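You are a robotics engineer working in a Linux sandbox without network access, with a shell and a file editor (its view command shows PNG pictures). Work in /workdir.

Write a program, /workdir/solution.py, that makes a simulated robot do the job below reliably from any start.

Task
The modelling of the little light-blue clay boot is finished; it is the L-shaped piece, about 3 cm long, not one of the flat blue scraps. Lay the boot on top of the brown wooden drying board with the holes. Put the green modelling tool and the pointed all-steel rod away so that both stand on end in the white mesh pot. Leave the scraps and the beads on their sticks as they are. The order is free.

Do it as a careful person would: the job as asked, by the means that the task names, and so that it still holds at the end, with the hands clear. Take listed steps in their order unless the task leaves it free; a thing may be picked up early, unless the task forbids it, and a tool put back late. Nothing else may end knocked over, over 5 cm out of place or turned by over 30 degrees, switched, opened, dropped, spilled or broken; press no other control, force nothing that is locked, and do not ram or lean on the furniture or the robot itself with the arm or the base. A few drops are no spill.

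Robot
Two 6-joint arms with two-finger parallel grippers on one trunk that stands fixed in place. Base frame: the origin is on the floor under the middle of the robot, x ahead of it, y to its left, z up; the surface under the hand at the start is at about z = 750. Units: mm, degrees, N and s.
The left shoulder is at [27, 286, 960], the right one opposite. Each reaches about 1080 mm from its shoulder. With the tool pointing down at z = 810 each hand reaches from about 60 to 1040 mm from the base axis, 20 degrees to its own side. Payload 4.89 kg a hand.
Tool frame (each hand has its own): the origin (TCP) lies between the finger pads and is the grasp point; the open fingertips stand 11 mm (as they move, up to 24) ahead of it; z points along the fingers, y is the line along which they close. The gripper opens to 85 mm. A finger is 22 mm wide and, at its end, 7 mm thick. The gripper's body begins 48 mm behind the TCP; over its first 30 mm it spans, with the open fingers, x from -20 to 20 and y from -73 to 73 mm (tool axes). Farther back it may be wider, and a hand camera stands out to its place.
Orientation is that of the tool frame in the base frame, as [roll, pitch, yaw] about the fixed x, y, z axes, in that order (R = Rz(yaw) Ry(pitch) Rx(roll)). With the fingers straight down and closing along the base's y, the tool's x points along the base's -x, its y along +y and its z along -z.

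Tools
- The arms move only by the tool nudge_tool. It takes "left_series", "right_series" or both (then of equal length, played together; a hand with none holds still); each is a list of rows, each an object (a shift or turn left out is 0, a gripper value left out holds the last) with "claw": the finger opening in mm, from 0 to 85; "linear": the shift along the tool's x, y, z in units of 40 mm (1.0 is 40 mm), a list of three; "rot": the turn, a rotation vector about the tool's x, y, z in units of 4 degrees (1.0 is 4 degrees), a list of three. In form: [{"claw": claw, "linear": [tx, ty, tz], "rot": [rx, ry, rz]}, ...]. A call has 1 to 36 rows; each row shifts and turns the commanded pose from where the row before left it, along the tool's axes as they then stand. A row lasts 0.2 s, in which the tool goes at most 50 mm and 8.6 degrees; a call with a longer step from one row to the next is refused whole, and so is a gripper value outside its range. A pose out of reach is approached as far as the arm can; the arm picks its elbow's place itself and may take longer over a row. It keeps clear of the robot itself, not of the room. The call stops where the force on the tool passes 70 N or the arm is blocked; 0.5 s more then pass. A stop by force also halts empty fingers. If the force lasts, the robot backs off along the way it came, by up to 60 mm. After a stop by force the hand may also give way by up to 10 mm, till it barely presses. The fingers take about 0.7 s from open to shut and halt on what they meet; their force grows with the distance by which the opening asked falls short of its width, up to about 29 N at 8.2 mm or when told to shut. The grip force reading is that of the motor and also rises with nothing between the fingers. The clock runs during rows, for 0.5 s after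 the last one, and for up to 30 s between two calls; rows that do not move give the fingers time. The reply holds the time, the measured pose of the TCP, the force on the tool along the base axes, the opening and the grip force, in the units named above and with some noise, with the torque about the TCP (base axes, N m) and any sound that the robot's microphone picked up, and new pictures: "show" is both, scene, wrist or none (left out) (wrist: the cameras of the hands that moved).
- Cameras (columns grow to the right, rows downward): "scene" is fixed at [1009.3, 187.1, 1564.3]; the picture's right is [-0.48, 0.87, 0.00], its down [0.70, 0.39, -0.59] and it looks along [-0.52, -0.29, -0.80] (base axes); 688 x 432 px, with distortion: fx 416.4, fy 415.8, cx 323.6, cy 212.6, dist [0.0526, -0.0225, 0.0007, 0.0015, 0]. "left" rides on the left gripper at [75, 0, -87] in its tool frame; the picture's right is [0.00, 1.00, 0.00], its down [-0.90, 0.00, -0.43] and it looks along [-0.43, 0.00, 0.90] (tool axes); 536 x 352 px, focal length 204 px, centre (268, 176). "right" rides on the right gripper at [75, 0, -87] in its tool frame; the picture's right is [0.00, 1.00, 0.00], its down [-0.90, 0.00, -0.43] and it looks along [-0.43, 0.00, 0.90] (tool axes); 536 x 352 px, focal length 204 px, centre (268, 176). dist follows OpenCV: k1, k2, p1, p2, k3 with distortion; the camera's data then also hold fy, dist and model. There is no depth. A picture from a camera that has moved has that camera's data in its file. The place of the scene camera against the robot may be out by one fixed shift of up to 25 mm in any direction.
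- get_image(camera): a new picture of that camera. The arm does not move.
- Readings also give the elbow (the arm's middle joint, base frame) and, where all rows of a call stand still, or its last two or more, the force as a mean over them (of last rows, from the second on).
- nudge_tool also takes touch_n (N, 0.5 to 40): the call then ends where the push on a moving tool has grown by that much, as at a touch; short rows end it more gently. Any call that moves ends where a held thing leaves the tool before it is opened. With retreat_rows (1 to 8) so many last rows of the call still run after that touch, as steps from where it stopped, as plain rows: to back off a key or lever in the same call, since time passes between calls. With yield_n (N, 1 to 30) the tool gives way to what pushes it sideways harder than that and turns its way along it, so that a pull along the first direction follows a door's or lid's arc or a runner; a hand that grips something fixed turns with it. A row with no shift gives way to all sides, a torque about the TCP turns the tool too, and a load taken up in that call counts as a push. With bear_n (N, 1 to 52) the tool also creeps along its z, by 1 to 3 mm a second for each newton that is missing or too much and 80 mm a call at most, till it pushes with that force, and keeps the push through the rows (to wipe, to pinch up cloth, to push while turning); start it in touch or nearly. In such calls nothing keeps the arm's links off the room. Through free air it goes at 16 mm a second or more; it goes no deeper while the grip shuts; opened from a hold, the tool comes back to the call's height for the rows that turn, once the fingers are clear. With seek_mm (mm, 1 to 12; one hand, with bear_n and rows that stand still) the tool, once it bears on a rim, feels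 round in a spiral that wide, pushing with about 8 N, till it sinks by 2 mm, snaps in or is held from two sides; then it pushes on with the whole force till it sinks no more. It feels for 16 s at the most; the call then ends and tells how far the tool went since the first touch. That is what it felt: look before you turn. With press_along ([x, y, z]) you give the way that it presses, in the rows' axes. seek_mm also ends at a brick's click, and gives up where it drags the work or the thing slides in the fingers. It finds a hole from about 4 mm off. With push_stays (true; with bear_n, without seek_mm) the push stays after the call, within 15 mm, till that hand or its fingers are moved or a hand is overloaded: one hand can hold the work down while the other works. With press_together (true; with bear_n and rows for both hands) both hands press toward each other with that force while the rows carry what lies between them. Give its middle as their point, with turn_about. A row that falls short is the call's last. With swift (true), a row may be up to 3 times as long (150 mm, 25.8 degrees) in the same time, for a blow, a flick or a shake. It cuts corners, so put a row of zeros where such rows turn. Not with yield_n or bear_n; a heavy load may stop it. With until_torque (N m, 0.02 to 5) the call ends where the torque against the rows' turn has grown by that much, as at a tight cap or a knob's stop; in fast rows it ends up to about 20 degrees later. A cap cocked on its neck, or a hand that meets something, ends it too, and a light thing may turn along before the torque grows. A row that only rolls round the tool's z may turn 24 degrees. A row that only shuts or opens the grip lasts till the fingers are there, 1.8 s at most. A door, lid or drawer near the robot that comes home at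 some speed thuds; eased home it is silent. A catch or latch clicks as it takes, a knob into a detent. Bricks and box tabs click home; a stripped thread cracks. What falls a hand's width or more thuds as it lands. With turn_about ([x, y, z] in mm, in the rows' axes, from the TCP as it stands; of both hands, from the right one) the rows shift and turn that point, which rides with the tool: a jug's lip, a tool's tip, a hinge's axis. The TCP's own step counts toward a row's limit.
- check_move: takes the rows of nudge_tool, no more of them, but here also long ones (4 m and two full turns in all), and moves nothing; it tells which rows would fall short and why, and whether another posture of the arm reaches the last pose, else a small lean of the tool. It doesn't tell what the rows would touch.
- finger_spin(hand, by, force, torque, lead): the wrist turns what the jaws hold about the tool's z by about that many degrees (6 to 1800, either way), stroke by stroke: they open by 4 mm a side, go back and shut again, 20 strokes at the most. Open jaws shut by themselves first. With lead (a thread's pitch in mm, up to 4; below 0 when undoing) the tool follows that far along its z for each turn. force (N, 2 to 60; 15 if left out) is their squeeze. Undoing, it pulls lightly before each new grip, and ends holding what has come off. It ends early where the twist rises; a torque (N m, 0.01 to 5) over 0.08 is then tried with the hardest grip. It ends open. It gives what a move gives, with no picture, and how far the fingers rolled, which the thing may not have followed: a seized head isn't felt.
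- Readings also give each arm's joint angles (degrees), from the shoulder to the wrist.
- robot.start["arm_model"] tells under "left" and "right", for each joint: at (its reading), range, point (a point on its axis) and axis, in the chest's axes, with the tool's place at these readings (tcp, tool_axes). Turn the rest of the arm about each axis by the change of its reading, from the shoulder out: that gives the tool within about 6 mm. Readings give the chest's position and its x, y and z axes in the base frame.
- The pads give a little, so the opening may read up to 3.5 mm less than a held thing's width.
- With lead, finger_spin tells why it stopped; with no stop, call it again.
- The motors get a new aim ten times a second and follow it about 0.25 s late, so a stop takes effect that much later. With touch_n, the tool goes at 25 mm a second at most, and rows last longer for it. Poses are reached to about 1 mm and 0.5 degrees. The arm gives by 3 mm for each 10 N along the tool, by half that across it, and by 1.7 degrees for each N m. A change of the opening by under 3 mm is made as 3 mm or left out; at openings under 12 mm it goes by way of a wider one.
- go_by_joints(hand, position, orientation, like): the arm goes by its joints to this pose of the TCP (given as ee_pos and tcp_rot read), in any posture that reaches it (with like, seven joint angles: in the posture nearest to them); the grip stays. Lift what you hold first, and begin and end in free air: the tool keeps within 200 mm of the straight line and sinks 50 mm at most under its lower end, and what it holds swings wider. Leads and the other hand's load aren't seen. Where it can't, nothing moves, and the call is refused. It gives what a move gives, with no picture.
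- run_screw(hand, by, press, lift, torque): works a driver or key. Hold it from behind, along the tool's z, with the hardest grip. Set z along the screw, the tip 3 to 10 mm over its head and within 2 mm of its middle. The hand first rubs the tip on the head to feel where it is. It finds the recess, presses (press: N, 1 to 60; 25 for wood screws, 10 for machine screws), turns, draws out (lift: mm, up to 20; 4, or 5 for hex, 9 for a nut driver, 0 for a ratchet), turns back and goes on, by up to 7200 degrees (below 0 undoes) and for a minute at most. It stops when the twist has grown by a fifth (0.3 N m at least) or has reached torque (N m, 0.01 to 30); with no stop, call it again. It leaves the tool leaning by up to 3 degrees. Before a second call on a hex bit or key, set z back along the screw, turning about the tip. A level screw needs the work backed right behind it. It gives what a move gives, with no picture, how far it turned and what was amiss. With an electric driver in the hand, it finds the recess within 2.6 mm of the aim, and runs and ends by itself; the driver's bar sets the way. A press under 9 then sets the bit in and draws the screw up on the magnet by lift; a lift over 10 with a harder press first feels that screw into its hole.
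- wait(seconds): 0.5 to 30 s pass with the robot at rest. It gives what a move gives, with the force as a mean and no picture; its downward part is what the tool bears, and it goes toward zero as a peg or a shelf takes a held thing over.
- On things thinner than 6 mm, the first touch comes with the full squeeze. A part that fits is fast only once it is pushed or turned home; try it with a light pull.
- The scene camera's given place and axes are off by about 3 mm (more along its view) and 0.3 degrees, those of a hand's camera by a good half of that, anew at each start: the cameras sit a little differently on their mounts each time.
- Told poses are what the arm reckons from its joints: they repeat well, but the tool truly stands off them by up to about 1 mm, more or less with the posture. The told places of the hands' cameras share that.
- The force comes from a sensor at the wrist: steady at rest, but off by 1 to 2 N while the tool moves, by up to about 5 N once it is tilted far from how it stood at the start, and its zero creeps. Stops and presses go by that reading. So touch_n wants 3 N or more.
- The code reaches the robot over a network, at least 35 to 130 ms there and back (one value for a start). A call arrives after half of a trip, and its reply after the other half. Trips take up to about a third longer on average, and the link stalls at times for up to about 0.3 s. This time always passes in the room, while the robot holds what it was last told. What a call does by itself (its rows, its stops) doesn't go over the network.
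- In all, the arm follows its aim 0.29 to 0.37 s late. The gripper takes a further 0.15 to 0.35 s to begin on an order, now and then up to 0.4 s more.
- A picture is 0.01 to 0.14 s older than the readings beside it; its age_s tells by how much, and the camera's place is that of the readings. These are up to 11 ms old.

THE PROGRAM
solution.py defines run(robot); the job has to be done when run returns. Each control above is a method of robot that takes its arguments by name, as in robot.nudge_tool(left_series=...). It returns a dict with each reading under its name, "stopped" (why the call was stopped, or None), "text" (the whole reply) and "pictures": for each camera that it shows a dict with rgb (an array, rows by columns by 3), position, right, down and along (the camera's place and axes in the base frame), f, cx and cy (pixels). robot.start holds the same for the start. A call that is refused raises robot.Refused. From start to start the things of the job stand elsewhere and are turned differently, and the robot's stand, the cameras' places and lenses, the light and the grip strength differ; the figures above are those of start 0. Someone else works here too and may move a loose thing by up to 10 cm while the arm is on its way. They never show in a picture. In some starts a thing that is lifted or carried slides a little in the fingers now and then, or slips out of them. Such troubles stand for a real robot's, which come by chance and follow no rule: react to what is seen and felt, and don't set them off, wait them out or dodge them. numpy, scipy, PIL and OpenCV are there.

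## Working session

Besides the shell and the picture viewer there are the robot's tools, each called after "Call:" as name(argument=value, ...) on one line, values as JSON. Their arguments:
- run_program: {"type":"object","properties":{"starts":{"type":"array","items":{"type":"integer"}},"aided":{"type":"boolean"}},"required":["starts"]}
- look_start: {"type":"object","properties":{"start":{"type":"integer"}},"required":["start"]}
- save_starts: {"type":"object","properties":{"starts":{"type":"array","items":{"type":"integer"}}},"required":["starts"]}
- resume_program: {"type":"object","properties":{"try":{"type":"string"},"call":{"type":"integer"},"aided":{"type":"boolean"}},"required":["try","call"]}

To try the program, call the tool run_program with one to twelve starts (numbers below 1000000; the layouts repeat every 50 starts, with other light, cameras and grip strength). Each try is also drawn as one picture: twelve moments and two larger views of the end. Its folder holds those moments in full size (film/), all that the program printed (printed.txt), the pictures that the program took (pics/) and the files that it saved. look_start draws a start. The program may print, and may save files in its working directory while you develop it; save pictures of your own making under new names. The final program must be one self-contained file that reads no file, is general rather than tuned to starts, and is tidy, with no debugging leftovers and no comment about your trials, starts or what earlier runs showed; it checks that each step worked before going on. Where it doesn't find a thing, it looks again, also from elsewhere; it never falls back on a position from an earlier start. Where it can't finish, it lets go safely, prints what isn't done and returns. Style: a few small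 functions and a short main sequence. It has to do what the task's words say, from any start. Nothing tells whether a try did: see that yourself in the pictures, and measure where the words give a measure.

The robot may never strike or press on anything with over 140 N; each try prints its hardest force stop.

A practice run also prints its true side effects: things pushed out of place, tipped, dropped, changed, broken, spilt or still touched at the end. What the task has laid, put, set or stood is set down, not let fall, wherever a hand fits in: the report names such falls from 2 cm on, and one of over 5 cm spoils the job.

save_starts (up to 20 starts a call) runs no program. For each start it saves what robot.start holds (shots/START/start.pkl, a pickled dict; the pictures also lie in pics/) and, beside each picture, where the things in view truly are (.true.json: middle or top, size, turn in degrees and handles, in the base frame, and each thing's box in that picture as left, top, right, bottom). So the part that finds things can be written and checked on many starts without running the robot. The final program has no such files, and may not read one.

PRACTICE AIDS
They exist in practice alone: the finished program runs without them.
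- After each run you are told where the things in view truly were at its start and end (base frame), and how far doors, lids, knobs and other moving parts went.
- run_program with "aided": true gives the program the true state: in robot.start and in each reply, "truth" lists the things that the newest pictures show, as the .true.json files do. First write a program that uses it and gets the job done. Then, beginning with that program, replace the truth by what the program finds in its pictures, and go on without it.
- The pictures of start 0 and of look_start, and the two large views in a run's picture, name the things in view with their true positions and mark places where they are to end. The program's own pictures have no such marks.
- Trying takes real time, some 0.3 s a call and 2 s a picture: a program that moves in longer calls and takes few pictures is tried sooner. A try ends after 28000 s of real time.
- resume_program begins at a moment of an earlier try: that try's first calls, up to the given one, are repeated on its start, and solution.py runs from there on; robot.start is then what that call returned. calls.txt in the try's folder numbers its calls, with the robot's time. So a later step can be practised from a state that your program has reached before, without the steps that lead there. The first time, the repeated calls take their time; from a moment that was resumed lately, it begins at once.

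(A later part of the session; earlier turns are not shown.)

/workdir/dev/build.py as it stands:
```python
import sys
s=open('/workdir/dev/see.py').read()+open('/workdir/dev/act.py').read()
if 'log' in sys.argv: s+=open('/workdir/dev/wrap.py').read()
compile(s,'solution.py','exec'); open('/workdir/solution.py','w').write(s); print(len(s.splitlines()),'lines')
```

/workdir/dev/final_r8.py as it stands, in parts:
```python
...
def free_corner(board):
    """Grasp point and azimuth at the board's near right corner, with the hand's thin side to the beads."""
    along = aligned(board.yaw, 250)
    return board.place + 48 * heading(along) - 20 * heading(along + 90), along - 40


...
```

View /workdir/dev/m3.png

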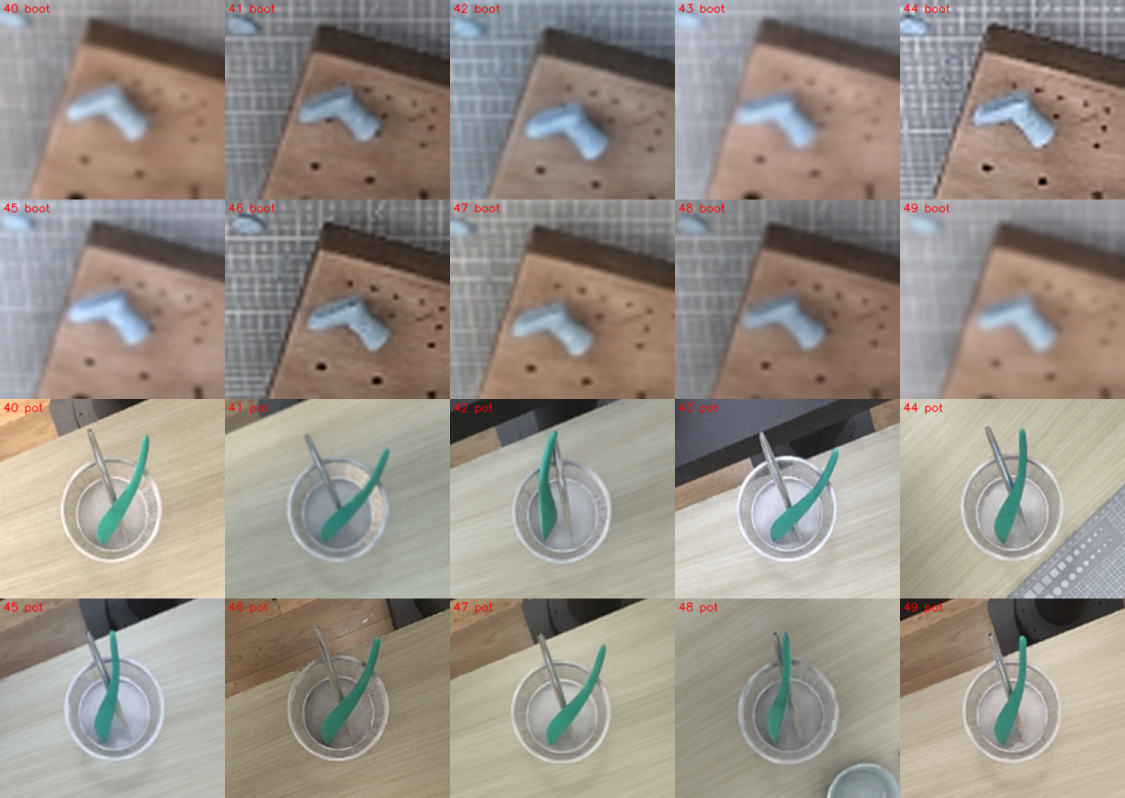

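```bash
cd /workdir; sed -i 's/board.place + 48 \* heading(along) - 20 \* heading(along + 90)/board.place + 41 * heading(along) - 21 * heading(along + 90)/' dev/act.py; python dev/build.py; diff solution.py dev/final_r8.py; md5sum solution.py
```

```text
661 lines
483c483
<     return board.place + 41 * heading(along) - 21 * heading(along + 90), along - 40
---
>     return board.place + 48 * heading(along) - 20 * heading(along + 90), along - 40
58e2a75ed751a37dacdc21166d1b1d0b  solution.py
```

Call:
run_program(starts=[137,208,1319,2425,3512,46833,57146,68201,79344,812429])

```text
start 137: the program ran to its end; ended at 162 s after 91 calls; force stops 0; side effects: none; picture: runs/025_start137/film.png
truly, at the start (base frame, mm): creased clay boot middle [603.0, -28.0, 758.0]; wooden drying board middle [718.0, 106.0, 765.0], turned -108.0 degrees; green modelling tool middle [533.0, -78.0, 756.0], turned 37.0 degrees; pot top [347.0, -374.0, 754.0], turned -57.0 degrees; steel detail rod middle [594.0, -120.0, 756.0], turned 36.0 degrees; tablet next key middle [607.0, -318.0, 852.0], slid to -0.0 (shut 0.0, open 1.0); tablet back key middle [595.0, -306.0, 827.0], slid to -0.0 (shut 0.0, open 1.0); beige clay bead middle [736.0, 138.0, 837.0], turned -108.0 degrees; pink clay bead middle [720.0, 92.0, 837.0], turned -108.0 degrees; blue clay tub lid middle [695.0, 285.0, 792.0], turned -98.0 degrees; tablet power key middle [577.0, -287.0, 787.0], slid to -0.0 (shut 0.0, open 1.0); white tablet middle [658.0, -244.0, 818.0], turned -136.0 degrees; tablet holder middle [661.0, -247.0, 817.0], turned to 0.1 degrees (shut 0.0, open -45.0); beige bead stick middle [737.0, 139.0, 796.0], turned -108.0 degrees; black clay ball middle [588.0, 275.0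, 765.0]; large display base middle [550.0, -460.0, 802.0], turned -90.0 degrees
truly, at the end (base frame, mm): creased clay boot middle [672.0, 63.0, 783.0]; wooden drying board middle [718.0, 106.0, 765.0], turned -108.0 degrees; green modelling tool middle [332.0, -379.0, 814.0], turned -13.0 degrees; pot top [346.0, -373.0, 754.0], turned -56.0 degrees; steel detail rod middle [339.0, -365.0, 815.0], turned -4.0 degrees; brush pot middle [346.0, -373.0, 799.0], turned -56.0 degrees; large display base middle [550.0, -460.0, 802.0], turned -90.0 degrees; turntable plate middle [550.0, -460.0, 791.0], turned to -0.0 degrees (shut 0.0, open 360.0); pink paint pan middle [500.0, -585.0, 756.0], turned -90.0 degrees; modelling turntable middle [550.0, -460.0, 766.0], turned -90.0 degrees; clear clay roller middle [545.0, 413.0, 762.0], turned -89.0 degrees; bead bowl middle [490.0, -340.0, 767.0], turned -90.0 degrees; blue paint pan middle [500.0, -650.0, 756.0], turned -90.0 degrees; blue clay ball middle [515.0, 285.0, 769.0]; pink clay ball middle [580.0, 345.0, 768.0]; white work tile middle [545.0, 310.0, 753.0], turned -88.0 degrees
truly, parts that move: tablet next key slides from 0 (shut) to 1 (open) mm: -0 at the start, -0 to -0 on the way, -0 at the end; tablet back key slides from 0 (shut) to 1 (open) mm: -0 at the start, -0 to -0 on the way, -0 at the end; tablet power key slides from 0 (shut) to 1 (open) mm: -0 at the start, -0 to -0 on the way, -0 at the end; tablet holder turns from 0 (shut) to -45 (open) degrees: 0.1 at the start, 0.1 to 0.1 on the way, 0.1 at the end; turntable plate turns from 0 (shut) to 360 (open) degrees: -0 at the start, -0 to -0 on the way, -0 at the end; tablet case stand turns from 0 (shut) to -40 (open) degrees: 0 at the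 start, 0 to 0 on the way, 0 at the end; lamp head turns from 0 (shut) to 30 (open) degrees: 15 at the start, 15 to 15 on the way, 15 at the end; kitchen scale tare button slides from 0 (shut) to 2 (open) mm: -0 at the start, -0 to -0 on the way, -0 at the end

start 208: the program ran to its end; ended at 164 s after 94 calls; force stops 0; side effects: none; picture: runs/025_start208/film.png
truly, at the start (base frame, mm): creased clay boot middle [653.0, -78.0, 758.0]; wooden drying board middle [768.0, 56.0, 765.0], turned -108.0 degrees; green modelling tool middle [583.0, -128.0, 756.0], turned 37.0 degrees; pot top [473.0, -247.0, 754.0], turned -90.0 degrees; steel detail rod middle [644.0, -170.0, 756.0], turned 36.0 degrees; tablet next key middle [657.0, -368.0, 852.0], slid to -0.0 (shut 0.0, open 1.0); tablet back key middle [645.0, -356.0, 827.0], slid to -0.0 (shut 0.0, open 1.0); large display base middle [600.0, -510.0, 802.0], turned -90.0 degrees; turntable plate middle [600.0, -510.0, 791.0], turned to -0.0 degrees (shut 0.0, open 360.0); tablet power key middle [627.0, -337.0, 787.0], slid to -0.0 (shut 0.0, open 1.0); white tablet middle [708.0, -294.0, 818.0], turned -136.0 degrees; tablet holder middle [711.0, -297.0, 817.0], turned to 0.1 degrees (shut 0.0, open -45.0); rinse glass middle [765.0, -475.0, 792.0], turned -90.0 degrees; tablet case stand middle [724.0, -311.0, 794.0], turned to 0.0 degrees (shut 0.0, open -40.0); bead bowl middle [540.0, -390.0, 767.0], turned -90.0 degrees; lamp head middle [752.0, -190.0, 1115.0], turned to 15.0 degrees (shut 0.0, open 30.0)
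truly, at the end (base frame, mm): creased clay boot middle [722.0, 11.0, 783.0]; wooden drying board middle [768.0, 56.0, 765.0], turned -108.0 degrees; green modelling tool middle [466.0, -242.0, 819.0], turned -74.0 degrees; pot top [472.0, -243.0, 754.0], turned -89.0 degrees; steel detail rod middle [467.0, -236.0, 815.0], turned -26.0 degrees; large display base middle [600.0, -510.0, 802.0], turned -90.0 degrees; turntable plate middle [600.0, -510.0, 791.0], turned to -0.0 degrees (shut 0.0, open 360.0); bead bowl middle [540.0, -390.0, 767.0], turned -90.0 degrees; offcut tub middle [560.0, 555.0, 772.0], turned -82.0 degrees; striped work cloth middle [364.0, 632.0, 752.0], its own corners [[250.0, 728.0, 751.0], [264.0, 525.0, 751.0], [473.0, 542.0, 751.0], [456.0, 744.0, 753.0]], 94% lying open; clear rolling paddle middle [565.0, 445.0, 767.0], turned -94.0 degrees; tablet next key middle [657.0, -368.0, 852.0], slid to -0.0 (shut 0.0, open 1.0); tablet back key middle [645.0, -356.0, 827.0], slid to -0.0 (shut 0.0, open 1.0); brush pot middle [472.0, -243.0, 799.0], turned -89.0 degrees; pink paint pan middle [550.0, -635.0, 756.0], turned -90.0 degrees; clear clay roller middle [595.0, 363.0, 762.0], turned -89.0 degrees
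truly, parts that move: tablet next key slides from 0 (shut) to 1 (open) mm: -0 at the start, -0 to -0 on the way, -0 at the end; tablet back key slides from 0 (shut) to 1 (open) mm: -0 at the start, -0 to -0 on the way, -0 at the end; turntable plate turns from 0 (shut) to 360 (open) degrees: -0 at the start, -0 to -0 on the way, -0 at the end; tablet power key slides from 0 (shut) to 1 (open) mm: -0 at the start, -0 to -0 on the way, -0 at the end; tablet holder turns from 0 (shut) to -45 (open) degrees: 0.1 at the start, 0.1 to 0.1 on the way, 0.1 at the end; tablet case stand turns from 0 (shut) to -40 (open) degrees: 0 at the start, 0 to 0 on the way, 0 at the end; lamp head turns from 0 (shut) to 30 (open) degrees: 15 at the start, 15 to 15 on the way, 15 at the end

start 1319: the program ran to its end; ended at 187 s after 107 calls; force stops 0; side effects: none; picture: runs/025_start1319/film.png
truly, at the start (base frame, mm): creased clay boot middle [603.0, -78.0, 758.0]; wooden drying board middle [718.0, 56.0, 765.0], turned -108.0 degrees; green modelling tool middle [533.0, -128.0, 756.0], turned 37.0 degrees; pot top [415.0, -527.0, 754.0], turned -121.0 degrees; steel detail rod middle [594.0, -170.0, 756.0], turned 36.0 degrees; pink clay bead middle [720.0, 42.0, 837.0], turned -108.0 degrees; beige clay bead middle [736.0, 88.0, 837.0], turned -108.0 degrees; pink bead stick middle [721.0, 42.0, 796.0], turned -108.0 degrees; large display base middle [550.0, -510.0, 802.0], turned -90.0 degrees; tablet next key middle [607.0, -368.0, 852.0], slid to -0.0 (shut 0.0, open 1.0); beige bead stick middle [737.0, 89.0, 796.0], turned -108.0 degrees; brush pot middle [415.0, -527.0, 799.0], turned -121.0 degrees; turntable plate middle [550.0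, -510.0, 791.0], turned to -0.0 degrees (shut 0.0, open 360.0); oval clay offcut middle [648.0, -36.0, 755.0]; pointed clay offcut middle [535.0, -29.0, 755.0]; bead bowl middle [490.0, -390.0, 767.0], turned -90.0 degrees
truly, at the end (base frame, mm): creased clay boot middle [670.0, 12.0, 783.0]; wooden drying board middle [718.0, 56.0, 765.0], turned -108.0 degrees; green modelling tool middle [406.0, -525.0, 819.0], turned -74.0 degrees; pot top [415.0, -524.0, 754.0], turned -121.0 degrees; steel detail rod middle [410.0, -517.0, 815.0], turned -31.0 degrees; brush pot middle [415.0, -524.0, 799.0], turned -121.0 degrees; large display base middle [550.0, -510.0, 802.0], turned -90.0 degrees; turntable plate middle [550.0, -510.0, 791.0], turned to -0.0 degrees (shut 0.0, open 360.0); bead bowl middle [490.0, -390.0, 767.0], turned -90.0 degrees; clear rolling paddle middle [515.0, 445.0, 767.0], turned -94.0 degrees; modelling turntable middle [550.0, -510.0, 766.0], turned -90.0 degrees; clear clay roller middle [545.0, 363.0, 762.0], turned -89.0 degrees; pink paint pan middle [500.0, -635.0, 756.0], turned -90.0 degrees; blue paint pan middle [500.0, -700.0, 756.0], turned -90.0 degrees; pink clay ball middle [580.0, 295.0, 768.0]; blue clay ball middle [515.0, 235.0, 769.0]
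truly, parts that move: tablet next key slides from 0 (shut) to 1 (open) mm: -0 at the start, -0 to -0 on the way, -0 at the end; turntable plate turns from 0 (shut) to 360 (open) degrees: -0 at the start, -0 to -0 on the way, -0 at the end; tablet power key slides from 0 (shut) to 1 (open) mm: -0 at the start, -0 to -0 on the way, -0 at the end; tablet holder turns from 0 (shut) to -45 (open) degrees: 0.1 at the start, 0.1 to 0.1 on the way, 0.1 at the end; lamp head turns from 0 (shut) to 30 (open) degrees: 15 at the start, 15 to 15 on the way, 15 at the end; tablet back key slides from 0 (shut) to 1 (open) mm: -0 at the start, -0 to -0 on the way, -0 at the end; tablet case stand turns from 0 (shut) to -40 (open) degrees: 0 at the start, 0 to 0 on the way, 0 at the end

start 2425: the program ran to its end; ended at 164 s after 93 calls; force stops 0; side effects: none; picture: runs/025_start2425/film.png
truly, at the start (base frame, mm): creased clay boot middle [653.0, -78.0, 758.0]; wooden drying board middle [768.0, 56.0, 765.0], turned -108.0 degrees; green modelling tool middle [583.0, -128.0, 756.0], turned 37.0 degrees; pot top [394.0, -400.0, 754.0], turned -26.0 degrees; steel detail rod middle [644.0, -170.0, 756.0], turned 36.0 degrees; tablet next key middle [657.0, -368.0, 852.0], slid to -0.0 (shut 0.0, open 1.0); tablet back key middle [645.0, -356.0, 827.0], slid to -0.0 (shut 0.0, open 1.0); beige clay bead middle [786.0, 88.0, 837.0], turned -108.0 degrees; tablet power key middle [627.0, -337.0, 787.0], slid to -0.0 (shut 0.0, open 1.0); pink clay bead middle [770.0, 42.0, 837.0], turned -108.0 degrees; white tablet middle [708.0, -294.0, 818.0], turned -136.0 degrees; blue clay ball middle [565.0, 235.0, 769.0]; black clay ball middle [638.0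, 225.0, 765.0]; tablet holder middle [711.0, -297.0, 817.0], turned to 0.1 degrees (shut 0.0, open -45.0); blue clay tub lid middle [745.0, 235.0, 792.0], turned -98.0 degrees; bead bowl middle [540.0, -390.0, 767.0], turned -90.0 degrees
truly, at the end (base frame, mm): creased clay boot middle [726.0, 12.0, 783.0]; wooden drying board middle [768.0, 56.0, 765.0], turned -108.0 degrees; green modelling tool middle [379.0, -404.0, 814.0], turned -21.0 degrees; steel detail rod middle [387.0, -391.0, 815.0], turned -12.0 degrees; brush pot middle [394.0, -399.0, 799.0], turned -26.0 degrees; offcut tub lid middle [560.0, 555.0, 792.0], turned -82.0 degrees; large display base middle [600.0, -510.0, 802.0], turned -90.0 degrees; turntable plate middle [600.0, -510.0, 791.0], turned to -0.0 degrees (shut 0.0, open 360.0); bead bowl middle [540.0, -390.0, 767.0], turned -90.0 degrees; offcut tub middle [560.0, 555.0, 772.0], turned -82.0 degrees; striped work cloth middle [365.0, 632.0, 752.0], its own corners [[250.0, 728.0, 751.0], [264.0, 525.0, 751.0], [473.0, 542.0, 751.0], [456.0, 744.0, 753.0]], 94% lying open; clear rolling paddle middle [565.0, 445.0, 767.0], turned -94.0 degrees; modelling turntable middle [600.0, -510.0, 766.0], turned -90.0 degrees; pink paint pan middle [550.0, -635.0, 756.0], turned -90.0 degrees; clear clay roller middle [595.0, 363.0, 762.0], turned -89.0 degrees; kitchen scale tare button middle [672.0, 461.0, 769.0], slid to -0.0 (shut 0.0, open 2.0)
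truly, parts that move: tablet next key slides from 0 (shut) to 1 (open) mm: -0 at the start, -0 to -0 on the way, -0 at the end; tablet back key slides from 0 (shut) to 1 (open) mm: -0 at the start, -0 to -0 on the way, -0 at the end; tablet power key slides from 0 (shut) to 1 (open) mm: -0 at the start, -0 to -0 on the way, -0 at the end; tablet holder turns from 0 (shut) to -45 (open) degrees: 0.1 at the start, 0.1 to 0.1 on the way, 0.1 at the end; tablet case stand turns from 0 (shut) to -40 (open) degrees: 0 at the start, 0 to 0 on the way, 0 at the end; turntable plate turns from 0 (shut) to 360 (open) degrees: -0 at the start, -0 to -0 on the way, -0 at the end; kitchen scale tare button slides from 0 (shut) to 2 (open) mm: -0 at the start, -0 to -0 on the way, -0 at the end

start 3512: the program ran to its end; ended at 160 s after 94 calls; force stops 0; side effects: none; picture: runs/025_start3512/film.png
truly, at the start (base frame, mm): creased clay boot middle [703.0, -28.0, 758.0]; wooden drying board middle [818.0, 106.0, 765.0], turned -108.0 degrees; green modelling tool middle [633.0, -78.0, 756.0], turned 37.0 degrees; pot top [495.0, 143.0, 754.0], turned -93.0 degrees; steel detail rod middle [694.0, -120.0, 756.0], turned 36.0 degrees; tablet next key middle [707.0, -318.0, 852.0], slid to -0.0 (shut 0.0, open 1.0); blue clay ball middle [615.0, 285.0, 769.0]; black clay ball middle [688.0, 275.0, 765.0]; tablet back key middle [695.0, -306.0, 827.0], slid to -0.0 (shut 0.0, open 1.0); white work tile middle [645.0, 310.0, 753.0], turned -88.0 degrees; brush pot middle [495.0, 143.0, 799.0], turned -93.0 degrees; pink clay ball middle [680.0, 345.0, 768.0]; tablet power key middle [677.0, -287.0, 787.0], slid to -0.0 (shut 0.0, open 1.0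); blue clay tub lid middle [795.0, 285.0, 792.0], turned -98.0 degrees; beige clay bead middle [836.0, 138.0, 837.0], turned -108.0 degrees; white tablet middle [758.0, -244.0, 818.0], turned -136.0 degrees
truly, at the end (base frame, mm): creased clay boot middle [774.0, 59.0, 783.0]; wooden drying board middle [818.0, 106.0, 765.0], turned -108.0 degrees; green modelling tool middle [493.0, 125.0, 815.0], turned 43.0 degrees; pot top [494.0, 142.0, 754.0], turned -93.0 degrees; steel detail rod middle [486.0, 139.0, 814.0], turned 52.0 degrees; large display base middle [650.0, -460.0, 802.0], turned -90.0 degrees; offcut tub lid middle [610.0, 605.0, 792.0], turned -82.0 degrees; striped work cloth middle [415.0, 682.0, 752.0], its own corners [[300.0, 778.0, 751.0], [314.0, 575.0, 751.0], [523.0, 592.0, 751.0], [506.0, 794.0, 753.0]], 94% lying open; turntable plate middle [650.0, -460.0, 791.0], turned to -0.0 degrees (shut 0.0, open 360.0); clear rolling paddle middle [615.0, 495.0, 767.0], turned -94.0 degrees; bead bowl middle [590.0, -340.0, 767.0], turned -90.0 degrees; pink paint pan middle [600.0, -585.0, 756.0], turned -90.0 degrees; offcut tub middle [610.0, 605.0, 772.0], turned -82.0 degrees; clear clay roller middle [645.0, 413.0, 762.0], turned -89.0 degrees; modelling turntable middle [650.0, -460.0, 766.0], turned -90.0 degrees; blue paint pan middle [600.0, -650.0, 756.0], turned -90.0 degrees
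truly, parts that move: tablet next key slides from 0 (shut) to 1 (open) mm: -0 at the start, -0 to -0 on the way, -0 at the end; tablet back key slides from 0 (shut) to 1 (open) mm: -0 at the start, -0 to -0 on the way, -0 at the end; tablet power key slides from 0 (shut) to 1 (open) mm: -0 at the start, -0 to -0 on the way, -0 at the end; lamp head turns from 0 (shut) to 30 (open) degrees: 15 at the start, 15 to 15 on the way, 15 at the end; tablet holder turns from 0 (shut) to -45 (open) degrees: 0.1 at the start, 0.1 to 0.1 on the way, 0.1 at the end; tablet case stand turns from 0 (shut) to -40 (open) degrees: 0 at the start, 0 to 0 on the way, 0 at the end; turntable plate turns from 0 (shut) to 360 (open) degrees: -0 at the start, -0 to -0 on the way, -0 at the end

start 46833: the program ran to its end; ended at 605 s after 354 calls; force stops 0; side effects: none; picture: runs/025_start46833/film.png
truly, at the start (base frame, mm): creased clay boot middle [653.0, -28.0, 758.0]; wooden drying board middle [768.0, 106.0, 765.0], turned -108.0 degrees; green modelling tool middle [583.0, -78.0, 756.0], turned 37.0 degrees; pot top [448.0, 47.0, 754.0], turned -94.0 degrees; steel detail rod middle [644.0, -120.0, 756.0], turned 36.0 degrees; blue clay tub lid middle [745.0, 285.0, 792.0], turned -98.0 degrees; beige clay bead middle [786.0, 138.0, 837.0], turned -108.0 degrees; black clay ball middle [638.0, 275.0, 765.0]; blue clay tub middle [745.0, 285.0, 772.0], turned -98.0 degrees; lamp head middle [752.0, -140.0, 1115.0], turned to 15.0 degrees (shut 0.0, open 30.0); pink clay ball middle [630.0, 345.0, 768.0]; white clay tub lid middle [750.0, 390.0, 792.0], turned -90.0 degrees; tablet next key middle [657.0, -318.0, 852.0], slid to -0.0 (shut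 0.0, open 1.0); pink clay bead middle [770.0, 92.0, 837.0], turned -108.0 degrees; blue clay ball middle [565.0, 285.0, 769.0]; tablet back key middle [645.0, -306.0, 827.0], slid to -0.0 (shut 0.0, open 1.0)
truly, at the end (base frame, mm): creased clay boot middle [657.0, -29.0, 759.0]; wooden drying board middle [768.0, 106.0, 765.0], turned -108.0 degrees; green modelling tool middle [446.0, 39.0, 819.0], turned 19.0 degrees; pot top [446.0, 47.0, 754.0], turned -93.0 degrees; steel detail rod middle [438.0, 41.0, 814.0], turned 64.0 degrees; large display base middle [600.0, -460.0, 802.0], turned -90.0 degrees; turntable plate middle [600.0, -460.0, 791.0], turned to -0.0 degrees (shut 0.0, open 360.0); clear rolling paddle middle [565.0, 495.0, 767.0], turned -94.0 degrees; pink paint pan middle [550.0, -585.0, 756.0], turned -90.0 degrees; bead bowl middle [540.0, -340.0, 767.0], turned -90.0 degrees; clear clay roller middle [595.0, 413.0, 762.0], turned -89.0 degrees; modelling turntable middle [600.0, -460.0, 766.0], turned -90.0 degrees; tablet next key middle [657.0, -318.0, 852.0], slid to -0.0 (shut 0.0, open 1.0); blue paint pan middle [550.0, -650.0, 756.0], turned -90.0 degrees; tablet back key middle [645.0, -306.0, 827.0], slid to -0.0 (shut 0.0, open 1.0); blue clay ball middle [565.0, 285.0, 769.0]
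truly, parts that move: lamp head turns from 0 (shut) to 30 (open) degrees: 15 at the start, 15 to 15 on the way, 15 at the end; tablet next key slides from 0 (shut) to 1 (open) mm: -0 at the start, -0 to -0 on the way, -0 at the end; tablet back key slides from 0 (shut) to 1 (open) mm: -0 at the start, -0 to -0 on the way, -0 at the end; tablet power key slides from 0 (shut) to 1 (open) mm: -0 at the start, -0 to -0 on the way, -0 at the end; tablet holder turns from 0 (shut) to -45 (open) degrees: 0.1 at the start, 0.1 to 0.1 on the way, 0.1 at the end; tablet case stand turns from 0 (shut) to -40 (open) degrees: 0 at the start, 0 to 0 on the way, 0 at the end; turntable plate turns from 0 (shut) to 360 (open) degrees: -0 at the start, -0 to -0 on the way, -0 at the end
Trouble with laying the boot on the board: the boot is not in the fingers.
Trouble with laying the boot on the board: the boot is not in the fingers.
Trouble with laying the boot on the board: the boot is not in the fingers.
Trouble with laying the boot on the board: the boot is not in the fingers.
Trouble with laying the boot on the board: the boot is not in the fingers.
Trouble with laying the boot on the board: the boot is not in the fingers.
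Trouble with laying the boot on the board: the boot is not in the fingers.
Trouble with laying the boot on the board: the boot is not in the fingers.
Not done: laying the boot on the board (the boot is not in the fingers).

start 57146: the program ran to its end; ended at 164 s after 93 calls; force stops 0; side effects: none; picture: runs/025_start57146/film.png
truly, at the start (base frame, mm): creased clay boot middle [653.0, -28.0, 758.0]; wooden drying board middle [768.0, 106.0, 765.0], turned -108.0 degrees; green modelling tool middle [583.0, -78.0, 756.0], turned 37.0 degrees; pot top [303.0, -528.0, 754.0], turned 141.0 degrees; steel detail rod middle [644.0, -120.0, 756.0], turned 36.0 degrees; large display base middle [600.0, -460.0, 802.0], turned -90.0 degrees; tablet next key middle [657.0, -318.0, 852.0], slid to -0.0 (shut 0.0, open 1.0); turntable plate middle [600.0, -460.0, 791.0], turned to -0.0 degrees (shut 0.0, open 360.0); tablet back key middle [645.0, -306.0, 827.0], slid to -0.0 (shut 0.0, open 1.0); modelling turntable middle [600.0, -460.0, 766.0], turned -90.0 degrees; lamp head middle [752.0, -140.0, 1115.0], turned to 15.0 degrees (shut 0.0, open 30.0); lid middle [850.0, -520.0, 960.0], turned -90.0 degrees; bead bowl middle [540.0, -340.0, 767.0], turned -90.0 degrees; tablet power key middle [627.0, -287.0, 787.0], slid to -0.0 (shut 0.0, open 1.0); pink paint pan middle [550.0, -585.0, 756.0], turned -90.0 degrees; rinse glass middle [765.0, -425.0, 792.0], turned -90.0 degrees
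truly, at the end (base frame, mm): creased clay boot middle [720.0, 61.0, 783.0]; wooden drying board middle [768.0, 106.0, 765.0], turned -108.0 degrees; green modelling tool middle [288.0, -535.0, 817.0], turned -29.0 degrees; pot top [302.0, -527.0, 754.0], turned 141.0 degrees; steel detail rod middle [295.0, -523.0, 814.0], turned -7.0 degrees; brush pot middle [302.0, -527.0, 799.0], turned 141.0 degrees; large display base middle [600.0, -460.0, 802.0], turned -90.0 degrees; turntable plate middle [600.0, -460.0, 791.0], turned to -0.0 degrees (shut 0.0, open 360.0); clear rolling paddle middle [565.0, 495.0, 767.0], turned -94.0 degrees; pink paint pan middle [550.0, -585.0, 756.0], turned -90.0 degrees; bead bowl middle [540.0, -340.0, 767.0], turned -90.0 degrees; modelling turntable middle [600.0, -460.0, 766.0], turned -90.0 degrees; clear clay roller middle [595.0, 413.0, 762.0], turned -89.0 degrees; striped work cloth middle [365.0, 682.0, 752.0], its own corners [[250.0, 778.0, 751.0], [264.0, 575.0, 751.0], [473.0, 592.0, 751.0], [456.0, 794.0, 753.0]], 94% lying open; blue paint pan middle [550.0, -650.0, 756.0], turned -90.0 degrees; blue clay ball middle [565.0, 285.0, 769.0]
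truly, parts that move: tablet next key slides from 0 (shut) to 1 (open) mm: -0 at the start, -0 to -0 on the way, -0 at the end; turntable plate turns from 0 (shut) to 360 (open) degrees: -0 at the start, -0 to -0 on the way, -0 at the end; tablet back key slides from 0 (shut) to 1 (open) mm: -0 at the start, -0 to -0 on the way, -0 at the end; lamp head turns from 0 (shut) to 30 (open) degrees: 15 at the start, 15 to 15 on the way, 15 at the end; tablet power key slides from 0 (shut) to 1 (open) mm: -0 at the start, -0 to -0 on the way, -0 at the end; tablet holder turns from 0 (shut) to -45 (open) degrees: 0.1 at the start, 0.1 to 0.1 on the way, 0.1 at the end; tablet case stand turns from 0 (shut) to -40 (open) degrees: 0 at the start, 0 to 0 on the way, 0 at the end

start 68201: the program ran to its end; ended at 167 s after 95 calls; force stops 0; side effects: none; picture: runs/025_start68201/film.png
truly, at the start (base frame, mm): creased clay boot middle [653.0, -78.0, 758.0]; wooden drying board middle [768.0, 56.0, 765.0], turned -108.0 degrees; green modelling tool middle [583.0, -128.0, 756.0], turned 37.0 degrees; steel detail rod middle [644.0, -170.0, 756.0], turned 36.0 degrees; pink clay bead middle [770.0, 42.0, 837.0], turned -108.0 degrees; beige clay bead middle [786.0, 88.0, 837.0], turned -108.0 degrees; pink bead stick middle [771.0, 42.0, 796.0], turned -108.0 degrees; beige bead stick middle [787.0, 89.0, 796.0], turned -108.0 degrees; pointed clay offcut middle [585.0, -29.0, 755.0]; oval clay offcut middle [698.0, -36.0, 755.0]; black clay ball middle [638.0, 225.0, 765.0]; blue clay tub lid middle [745.0, 235.0, 792.0], turned -98.0 degrees; large display base middle [600.0, -510.0, 802.0], turned -90.0 degrees; blue clay ball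 middle [565.0, 235.0, 769.0]; turntable plate middle [600.0, -510.0, 791.0], turned to -0.0 degrees (shut 0.0, open 360.0); blue clay tub middle [745.0, 235.0, 772.0], turned -98.0 degrees
truly, at the end (base frame, mm): creased clay boot middle [720.0, 13.0, 783.0]; wooden drying board middle [768.0, 56.0, 765.0], turned -108.0 degrees; green modelling tool middle [358.0, -550.0, 814.0], turned -27.0 degrees; pot top [370.0, -550.0, 754.0], turned 73.0 degrees; steel detail rod middle [366.0, -536.0, 816.0], turned -18.0 degrees; brush pot middle [370.0, -550.0, 799.0], turned 73.0 degrees; offcut tub lid middle [560.0, 555.0, 792.0], turned -82.0 degrees; large display base middle [600.0, -510.0, 802.0], turned -90.0 degrees; turntable plate middle [600.0, -510.0, 791.0], turned to -0.0 degrees (shut 0.0, open 360.0); bead bowl middle [540.0, -390.0, 767.0], turned -90.0 degrees; offcut tub middle [560.0, 555.0, 772.0], turned -82.0 degrees; striped work cloth middle [365.0, 632.0, 752.0], its own corners [[250.0, 728.0, 751.0], [264.0, 525.0, 751.0], [473.0, 542.0, 751.0], [456.0, 744.0, 753.0]], 94% lying open; clear rolling paddle middle [565.0, 445.0, 767.0], turned -94.0 degrees; modelling turntable middle [600.0, -510.0, 766.0], turned -90.0 degrees; pink paint pan middle [550.0, -635.0, 756.0], turned -90.0 degrees; clear clay roller middle [595.0, 363.0, 762.0], turned -89.0 degrees
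truly, parts that move: turntable plate turns from 0 (shut) to 360 (open) degrees: -0 at the start, -0 to -0 on the way, -0 at the end; tablet holder turns from 0 (shut) to -45 (open) degrees: 0.1 at the start, 0.1 to 0.1 on the way, 0.1 at the end; lamp head turns from 0 (shut) to 30 (open) degrees: 15 at the start, 15 to 15 on the way, 15 at the end; tablet back key slides from 0 (shut) to 1 (open) mm: -0 at the start, -0 to -0 on the way, -0 at the end; tablet power key slides from 0 (shut) to 1 (open) mm: -0 at the start, -0 to -0 on the way, -0 at the end; tablet next key slides from 0 (shut) to 1 (open) mm: -0 at the start, -0 to -0 on the way, -0 at the end; tablet case stand turns from 0 (shut) to -40 (open) degrees: 0 at the start, 0 to 0 on the way, 0 at the end

start 79344: the program ran to its end; ended at 166 s after 97 calls; force stops 0; side effects: none; picture: runs/025_start79344/film.png
truly, at the start (base frame, mm): creased clay boot middle [603.0, -78.0, 758.0]; wooden drying board middle [718.0, 56.0, 765.0], turned -108.0 degrees; green modelling tool middle [533.0, -128.0, 756.0], turned 37.0 degrees; pot top [400.0, -215.0, 754.0], turned -171.0 degrees; steel detail rod middle [594.0, -170.0, 756.0], turned 36.0 degrees; tablet next key middle [607.0, -368.0, 852.0], slid to -0.0 (shut 0.0, open 1.0); tablet back key middle [595.0, -356.0, 827.0], slid to -0.0 (shut 0.0, open 1.0); tablet power key middle [577.0, -337.0, 787.0], slid to -0.0 (shut 0.0, open 1.0); white tablet middle [658.0, -294.0, 818.0], turned -136.0 degrees; tablet holder middle [661.0, -297.0, 817.0], turned to 0.1 degrees (shut 0.0, open -45.0); large display base middle [550.0, -510.0, 802.0], turned -90.0 degrees; lamp head middle [702.0, -190.0, 1115.0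], turned to 15.0 degrees (shut 0.0, open 30.0); turntable plate middle [550.0, -510.0, 791.0], turned to -0.0 degrees (shut 0.0, open 360.0); bead bowl middle [490.0, -390.0, 767.0], turned -90.0 degrees; tablet case stand middle [674.0, -311.0, 794.0], turned to 0.0 degrees (shut 0.0, open -40.0); blue clay ball middle [515.0, 235.0, 769.0]
truly, at the end (base frame, mm): creased clay boot middle [674.0, 10.0, 783.0]; wooden drying board middle [718.0, 56.0, 765.0], turned -108.0 degrees; green modelling tool middle [379.0, -216.0, 815.0], turned -55.0 degrees; pot top [399.0, -214.0, 754.0], turned -171.0 degrees; steel detail rod middle [395.0, -206.0, 815.0], turned -34.0 degrees; large display base middle [550.0, -510.0, 802.0], turned -90.0 degrees; turntable plate middle [550.0, -510.0, 791.0], turned to -0.0 degrees (shut 0.0, open 360.0); tablet next key middle [607.0, -368.0, 852.0], slid to -0.0 (shut 0.0, open 1.0); bead bowl middle [490.0, -390.0, 767.0], turned -90.0 degrees; clear rolling paddle middle [515.0, 445.0, 767.0], turned -94.0 degrees; tablet back key middle [595.0, -356.0, 827.0], slid to -0.0 (shut 0.0, open 1.0); modelling turntable middle [550.0, -510.0, 766.0], turned -90.0 degrees; clear clay roller middle [545.0, 363.0, 762.0], turned -89.0 degrees; pink paint pan middle [500.0, -635.0, 756.0], turned -90.0 degrees; tablet power key middle [577.0, -337.0, 787.0], slid to -0.0 (shut 0.0, open 1.0); brush pot middle [399.0, -214.0, 799.0], turned -171.0 degrees
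truly, parts that move: tablet next key slides from 0 (shut) to 1 (open) mm: -0 at the start, -0 to -0 on the way, -0 at the end; tablet back key slides from 0 (shut) to 1 (open) mm: -0 at the start, -0 to -0 on the way, -0 at the end; tablet power key slides from 0 (shut) to 1 (open) mm: -0 at the start, -0 to -0 on the way, -0 at the end; tablet holder turns from 0 (shut) to -45 (open) degrees: 0.1 at the start, 0.1 to 0.1 on the way, 0.1 at the end; lamp head turns from 0 (shut) to 30 (open) degrees: 15 at the start, 15 to 15 on the way, 15 at the end; turntable plate turns from 0 (shut) to 360 (open) degrees: -0 at the start, -0 to -0 on the way, -0 at the end; tablet case stand turns from 0 (shut) to -40 (open) degrees: 0 at the start, 0 to 0 on the way, 0 at the end

start 812429: the program ran to its end; ended at 167 s after 91 calls; force stops 0; side effects: none; picture: runs/025_start812429/film.png
truly, at the start (base frame, mm): creased clay boot middle [703.0, -28.0, 758.0]; wooden drying board middle [818.0, 106.0, 765.0], turned -108.0 degrees; green modelling tool middle [633.0, -78.0, 756.0], turned 37.0 degrees; pot top [469.0, -216.0, 754.0], turned -154.0 degrees; steel detail rod middle [694.0, -120.0, 756.0], turned 36.0 degrees; tablet next key middle [707.0, -318.0, 852.0], slid to -0.0 (shut 0.0, open 1.0); tablet back key middle [695.0, -306.0, 827.0], slid to -0.0 (shut 0.0, open 1.0); beige clay bead middle [836.0, 138.0, 837.0], turned -108.0 degrees; pink clay bead middle [820.0, 92.0, 837.0], turned -108.0 degrees; black clay ball middle [688.0, 275.0, 765.0]; blue clay tub lid middle [795.0, 285.0, 792.0], turned -98.0 degrees; blue clay ball middle [615.0, 285.0, 769.0]; tablet power key middle [677.0, -287.0, 787.0], slid to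 -0.0 (shut 0.0, open 1.0); bead bowl middle [590.0, -340.0, 767.0], turned -90.0 degrees; large display base middle [650.0, -460.0, 802.0], turned -90.0 degrees; lamp head middle [802.0, -140.0, 1115.0], turned to 15.0 degrees (shut 0.0, open 30.0)
truly, at the end (base frame, mm): creased clay boot middle [773.0, 60.0, 783.0]; wooden drying board middle [818.0, 106.0, 765.0], turned -108.0 degrees; green modelling tool middle [454.0, -218.0, 816.0], turned -34.0 degrees; steel detail rod middle [463.0, -207.0, 815.0], turned -22.0 degrees; large display base middle [650.0, -460.0, 802.0], turned -90.0 degrees; offcut tub lid middle [610.0, 605.0, 792.0], turned -82.0 degrees; striped work cloth middle [415.0, 682.0, 752.0], its own corners [[300.0, 778.0, 751.0], [314.0, 575.0, 751.0], [523.0, 592.0, 751.0], [506.0, 794.0, 753.0]], 94% lying open; turntable plate middle [650.0, -460.0, 791.0], turned to -0.0 degrees (shut 0.0, open 360.0); clear rolling paddle middle [615.0, 495.0, 767.0], turned -94.0 degrees; bead bowl middle [590.0, -340.0, 767.0], turned -90.0 degrees; offcut tub middle [610.0, 605.0, 772.0], turned -82.0 degrees; brush pot middle [469.0, -215.0, 799.0], turned -154.0 degrees; clear clay roller middle [645.0, 413.0, 762.0], turned -89.0 degrees; modelling turntable middle [650.0, -460.0, 766.0], turned -90.0 degrees; blue paint pan middle [600.0, -650.0, 756.0], turned -90.0 degrees; tablet next key middle [707.0, -318.0, 852.0], slid to -0.0 (shut 0.0, open 1.0)
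truly, parts that move: tablet next key slides from 0 (shut) to 1 (open) mm: -0 at the start, -0 to -0 on the way, -0 at the end; tablet back key slides from 0 (shut) to 1 (open) mm: -0 at the start, -0 to -0 on the way, -0 at the end; tablet power key slides from 0 (shut) to 1 (open) mm: -0 at the start, -0 to -0 on the way, -0 at the end; lamp head turns from 0 (shut) to 30 (open) degrees: 15 at the start, 15 to 15 on the way, 15 at the end; turntable plate turns from 0 (shut) to 360 (open) degrees: -0 at the start, -0 to -0 on the way, -0 at the end; tablet holder turns from 0 (shut) to -45 (open) degrees: 0.1 at the start, 0.1 to 0.1 on the way, 0.1 at the end; tablet case stand turns from 0 (shut) to -40 (open) degrees: 0 at the start, 0 to 0 on the way, 0 at the end
```

```bash
cd /workdir && ls runs | tail -15 && ls runs/025_start46833 runs/025_start46833/pics | head -100 && cat runs/025_start46833/printed.txt && cat runs/025_start46833/calls.txt | head -80
```

```text
024_start45
024_start46
024_start47
024_start48
024_start49
025_start1319
025_start137
025_start208
025_start2425
025_start3512
025_start46833
025_start57146
025_start68201
025_start79344
025_start812429
runs/025_start46833:
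calls.txt
film
film.png
pics
printed.txt
solution.py

runs/025_start46833/pics:
000_left.json
000_left.png
000_right.json
000_right.png
000_scene.json
000_scene.png
006_right.json
006_right.png
010_left.json
010_left.png
013_left.json
013_left.png
017_left.json
017_left.png
027_left.json
027_left.png
030_left.json
030_left.png
049_left.json
049_left.png
052_left.json
052_left.png
058_left.json
058_left.png
065_left.json
065_left.png
068_left.json
068_left.png
071_left.json
071_left.png
081_left.json
081_left.png
084_left.json
084_left.png
090_left.json
090_left.png
097_left.json
097_left.png
099_left.json
099_left.png
103_left.json
103_left.png
113_left.json
113_left.png
115_left.json
115_left.png
121_left.json
121_left.png
128_left.json
128_left.png
130_left.json
130_left.png
134_left.json
134_left.png
141_left.json
141_left.png
144_left.json
144_left.png
158_left.json
158_left.png
161_left.json
161_left.png
166_left.json
166_left.png
173_left.json
173_left.png
175_left.json
175_left.png
178_left.json
178_left.png
183_left.json
183_left.png
193_left.json
193_left.png
201_left.json
201_left.png
202_left.json
202_left.png
205_left.json
205_left.png
210_left.json
210_left.png
220_left.json
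220_left.png
228_left.json
228_left.png
231_left.json
231_left.png
234_left.json
234_left.png
245_left.json
Trouble with laying the boot on the board: the boot is not in the fingers.
Trouble with laying the boot on the board: the boot is not in the fingers.
Trouble with laying the boot on the board: the boot is not in the fingers.
Trouble with laying the boot on the board: the boot is not in the fingers.
Trouble with laying the boot on the board: the boot is not in the fingers.
Trouble with laying the boot on the board: the boot is not in the fingers.
Trouble with laying the boot on the board: the boot is not in the fingers.
Trouble with laying the boot on the board: the boot is not in the fingers.
Not done: laying the boot on the board (the boot is not in the fingers).
1 2.0 s nudge_tool
2 4.2 s nudge_tool
3 5.1 s nudge_tool
4 7.1 s nudge_tool
5 7.2 s get_image
6 9.2 s nudge_tool
7 11.6 s nudge_tool
8 11.7 s get_image
9 14.4 s nudge_tool
10 15.4 s nudge_tool
11 15.6 s get_image
12 17.9 s nudge_tool
13 18.9 s nudge_tool
14 19.0 s get_image
15 26.4 s nudge_tool
16 27.5 s nudge_tool
17 29.1 s nudge_tool
18 30.5 s nudge_tool
19 33.3 s nudge_tool
20 34.9 s nudge_tool
21 35.8 s nudge_tool
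22 36.0 s get_image
23 40.7 s nudge_tool
24 40.9 s get_image
25 43.2 s nudge_tool
26 44.8 s nudge_tool
27 47.0 s nudge_tool
28 48.4 s nudge_tool
29 50.0 s nudge_tool
30 51.3 s nudge_tool
31 52.7 s nudge_tool
32 54.1 s nudge_tool
33 55.5 s nudge_tool
34 56.5 s nudge_tool
35 58.0 s nudge_tool
36 61.8 s nudge_tool
37 63.6 s nudge_tool
38 64.6 s nudge_tool
39 64.7 s get_image
40 69.5 s nudge_tool
41 69.7 s get_image
42 71.8 s nudge_tool
43 73.4 s nudge_tool
44 74.6 s nudge_tool
45 76.3 s nudge_tool
46 76.5 s get_image
47 77.8 s nudge_tool
48 78.8 s nudge_tool
49 80.4 s nudge_tool
50 82.4 s nudge_tool
51 84.2 s nudge_tool
52 84.3 s get_image
53 87.8 s nudge_tool
54 87.9 s get_image
55 90.2 s nudge_tool
56 91.2 s nudge_tool
57 91.3 s get_image
58 98.9 s nudge_tool
59 100.3 s nudge_tool
60 101.7 s nudge_tool
61 103.0 s nudge_tool
62 106.0 s nudge_tool
63 107.6 s nudge_tool
64 108.6 s nudge_tool
65 108.7 s get_image
66 113.7 s nudge_tool
67 113.8 s get_image
68 116.2 s nudge_tool
69 117.8 s nudge_tool
70 119.2 s nudge_tool
71 121.0 s nudge_tool
72 121.1 s get_image
73 122.5 s nudge_tool
74 123.6 s nudge_tool
75 125.2 s nudge_tool
76 126.7 s nudge_tool
77 128.5 s nudge_tool
78 128.6 s get_image
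79 131.9 s nudge_tool
80 132.0 s get_image
```

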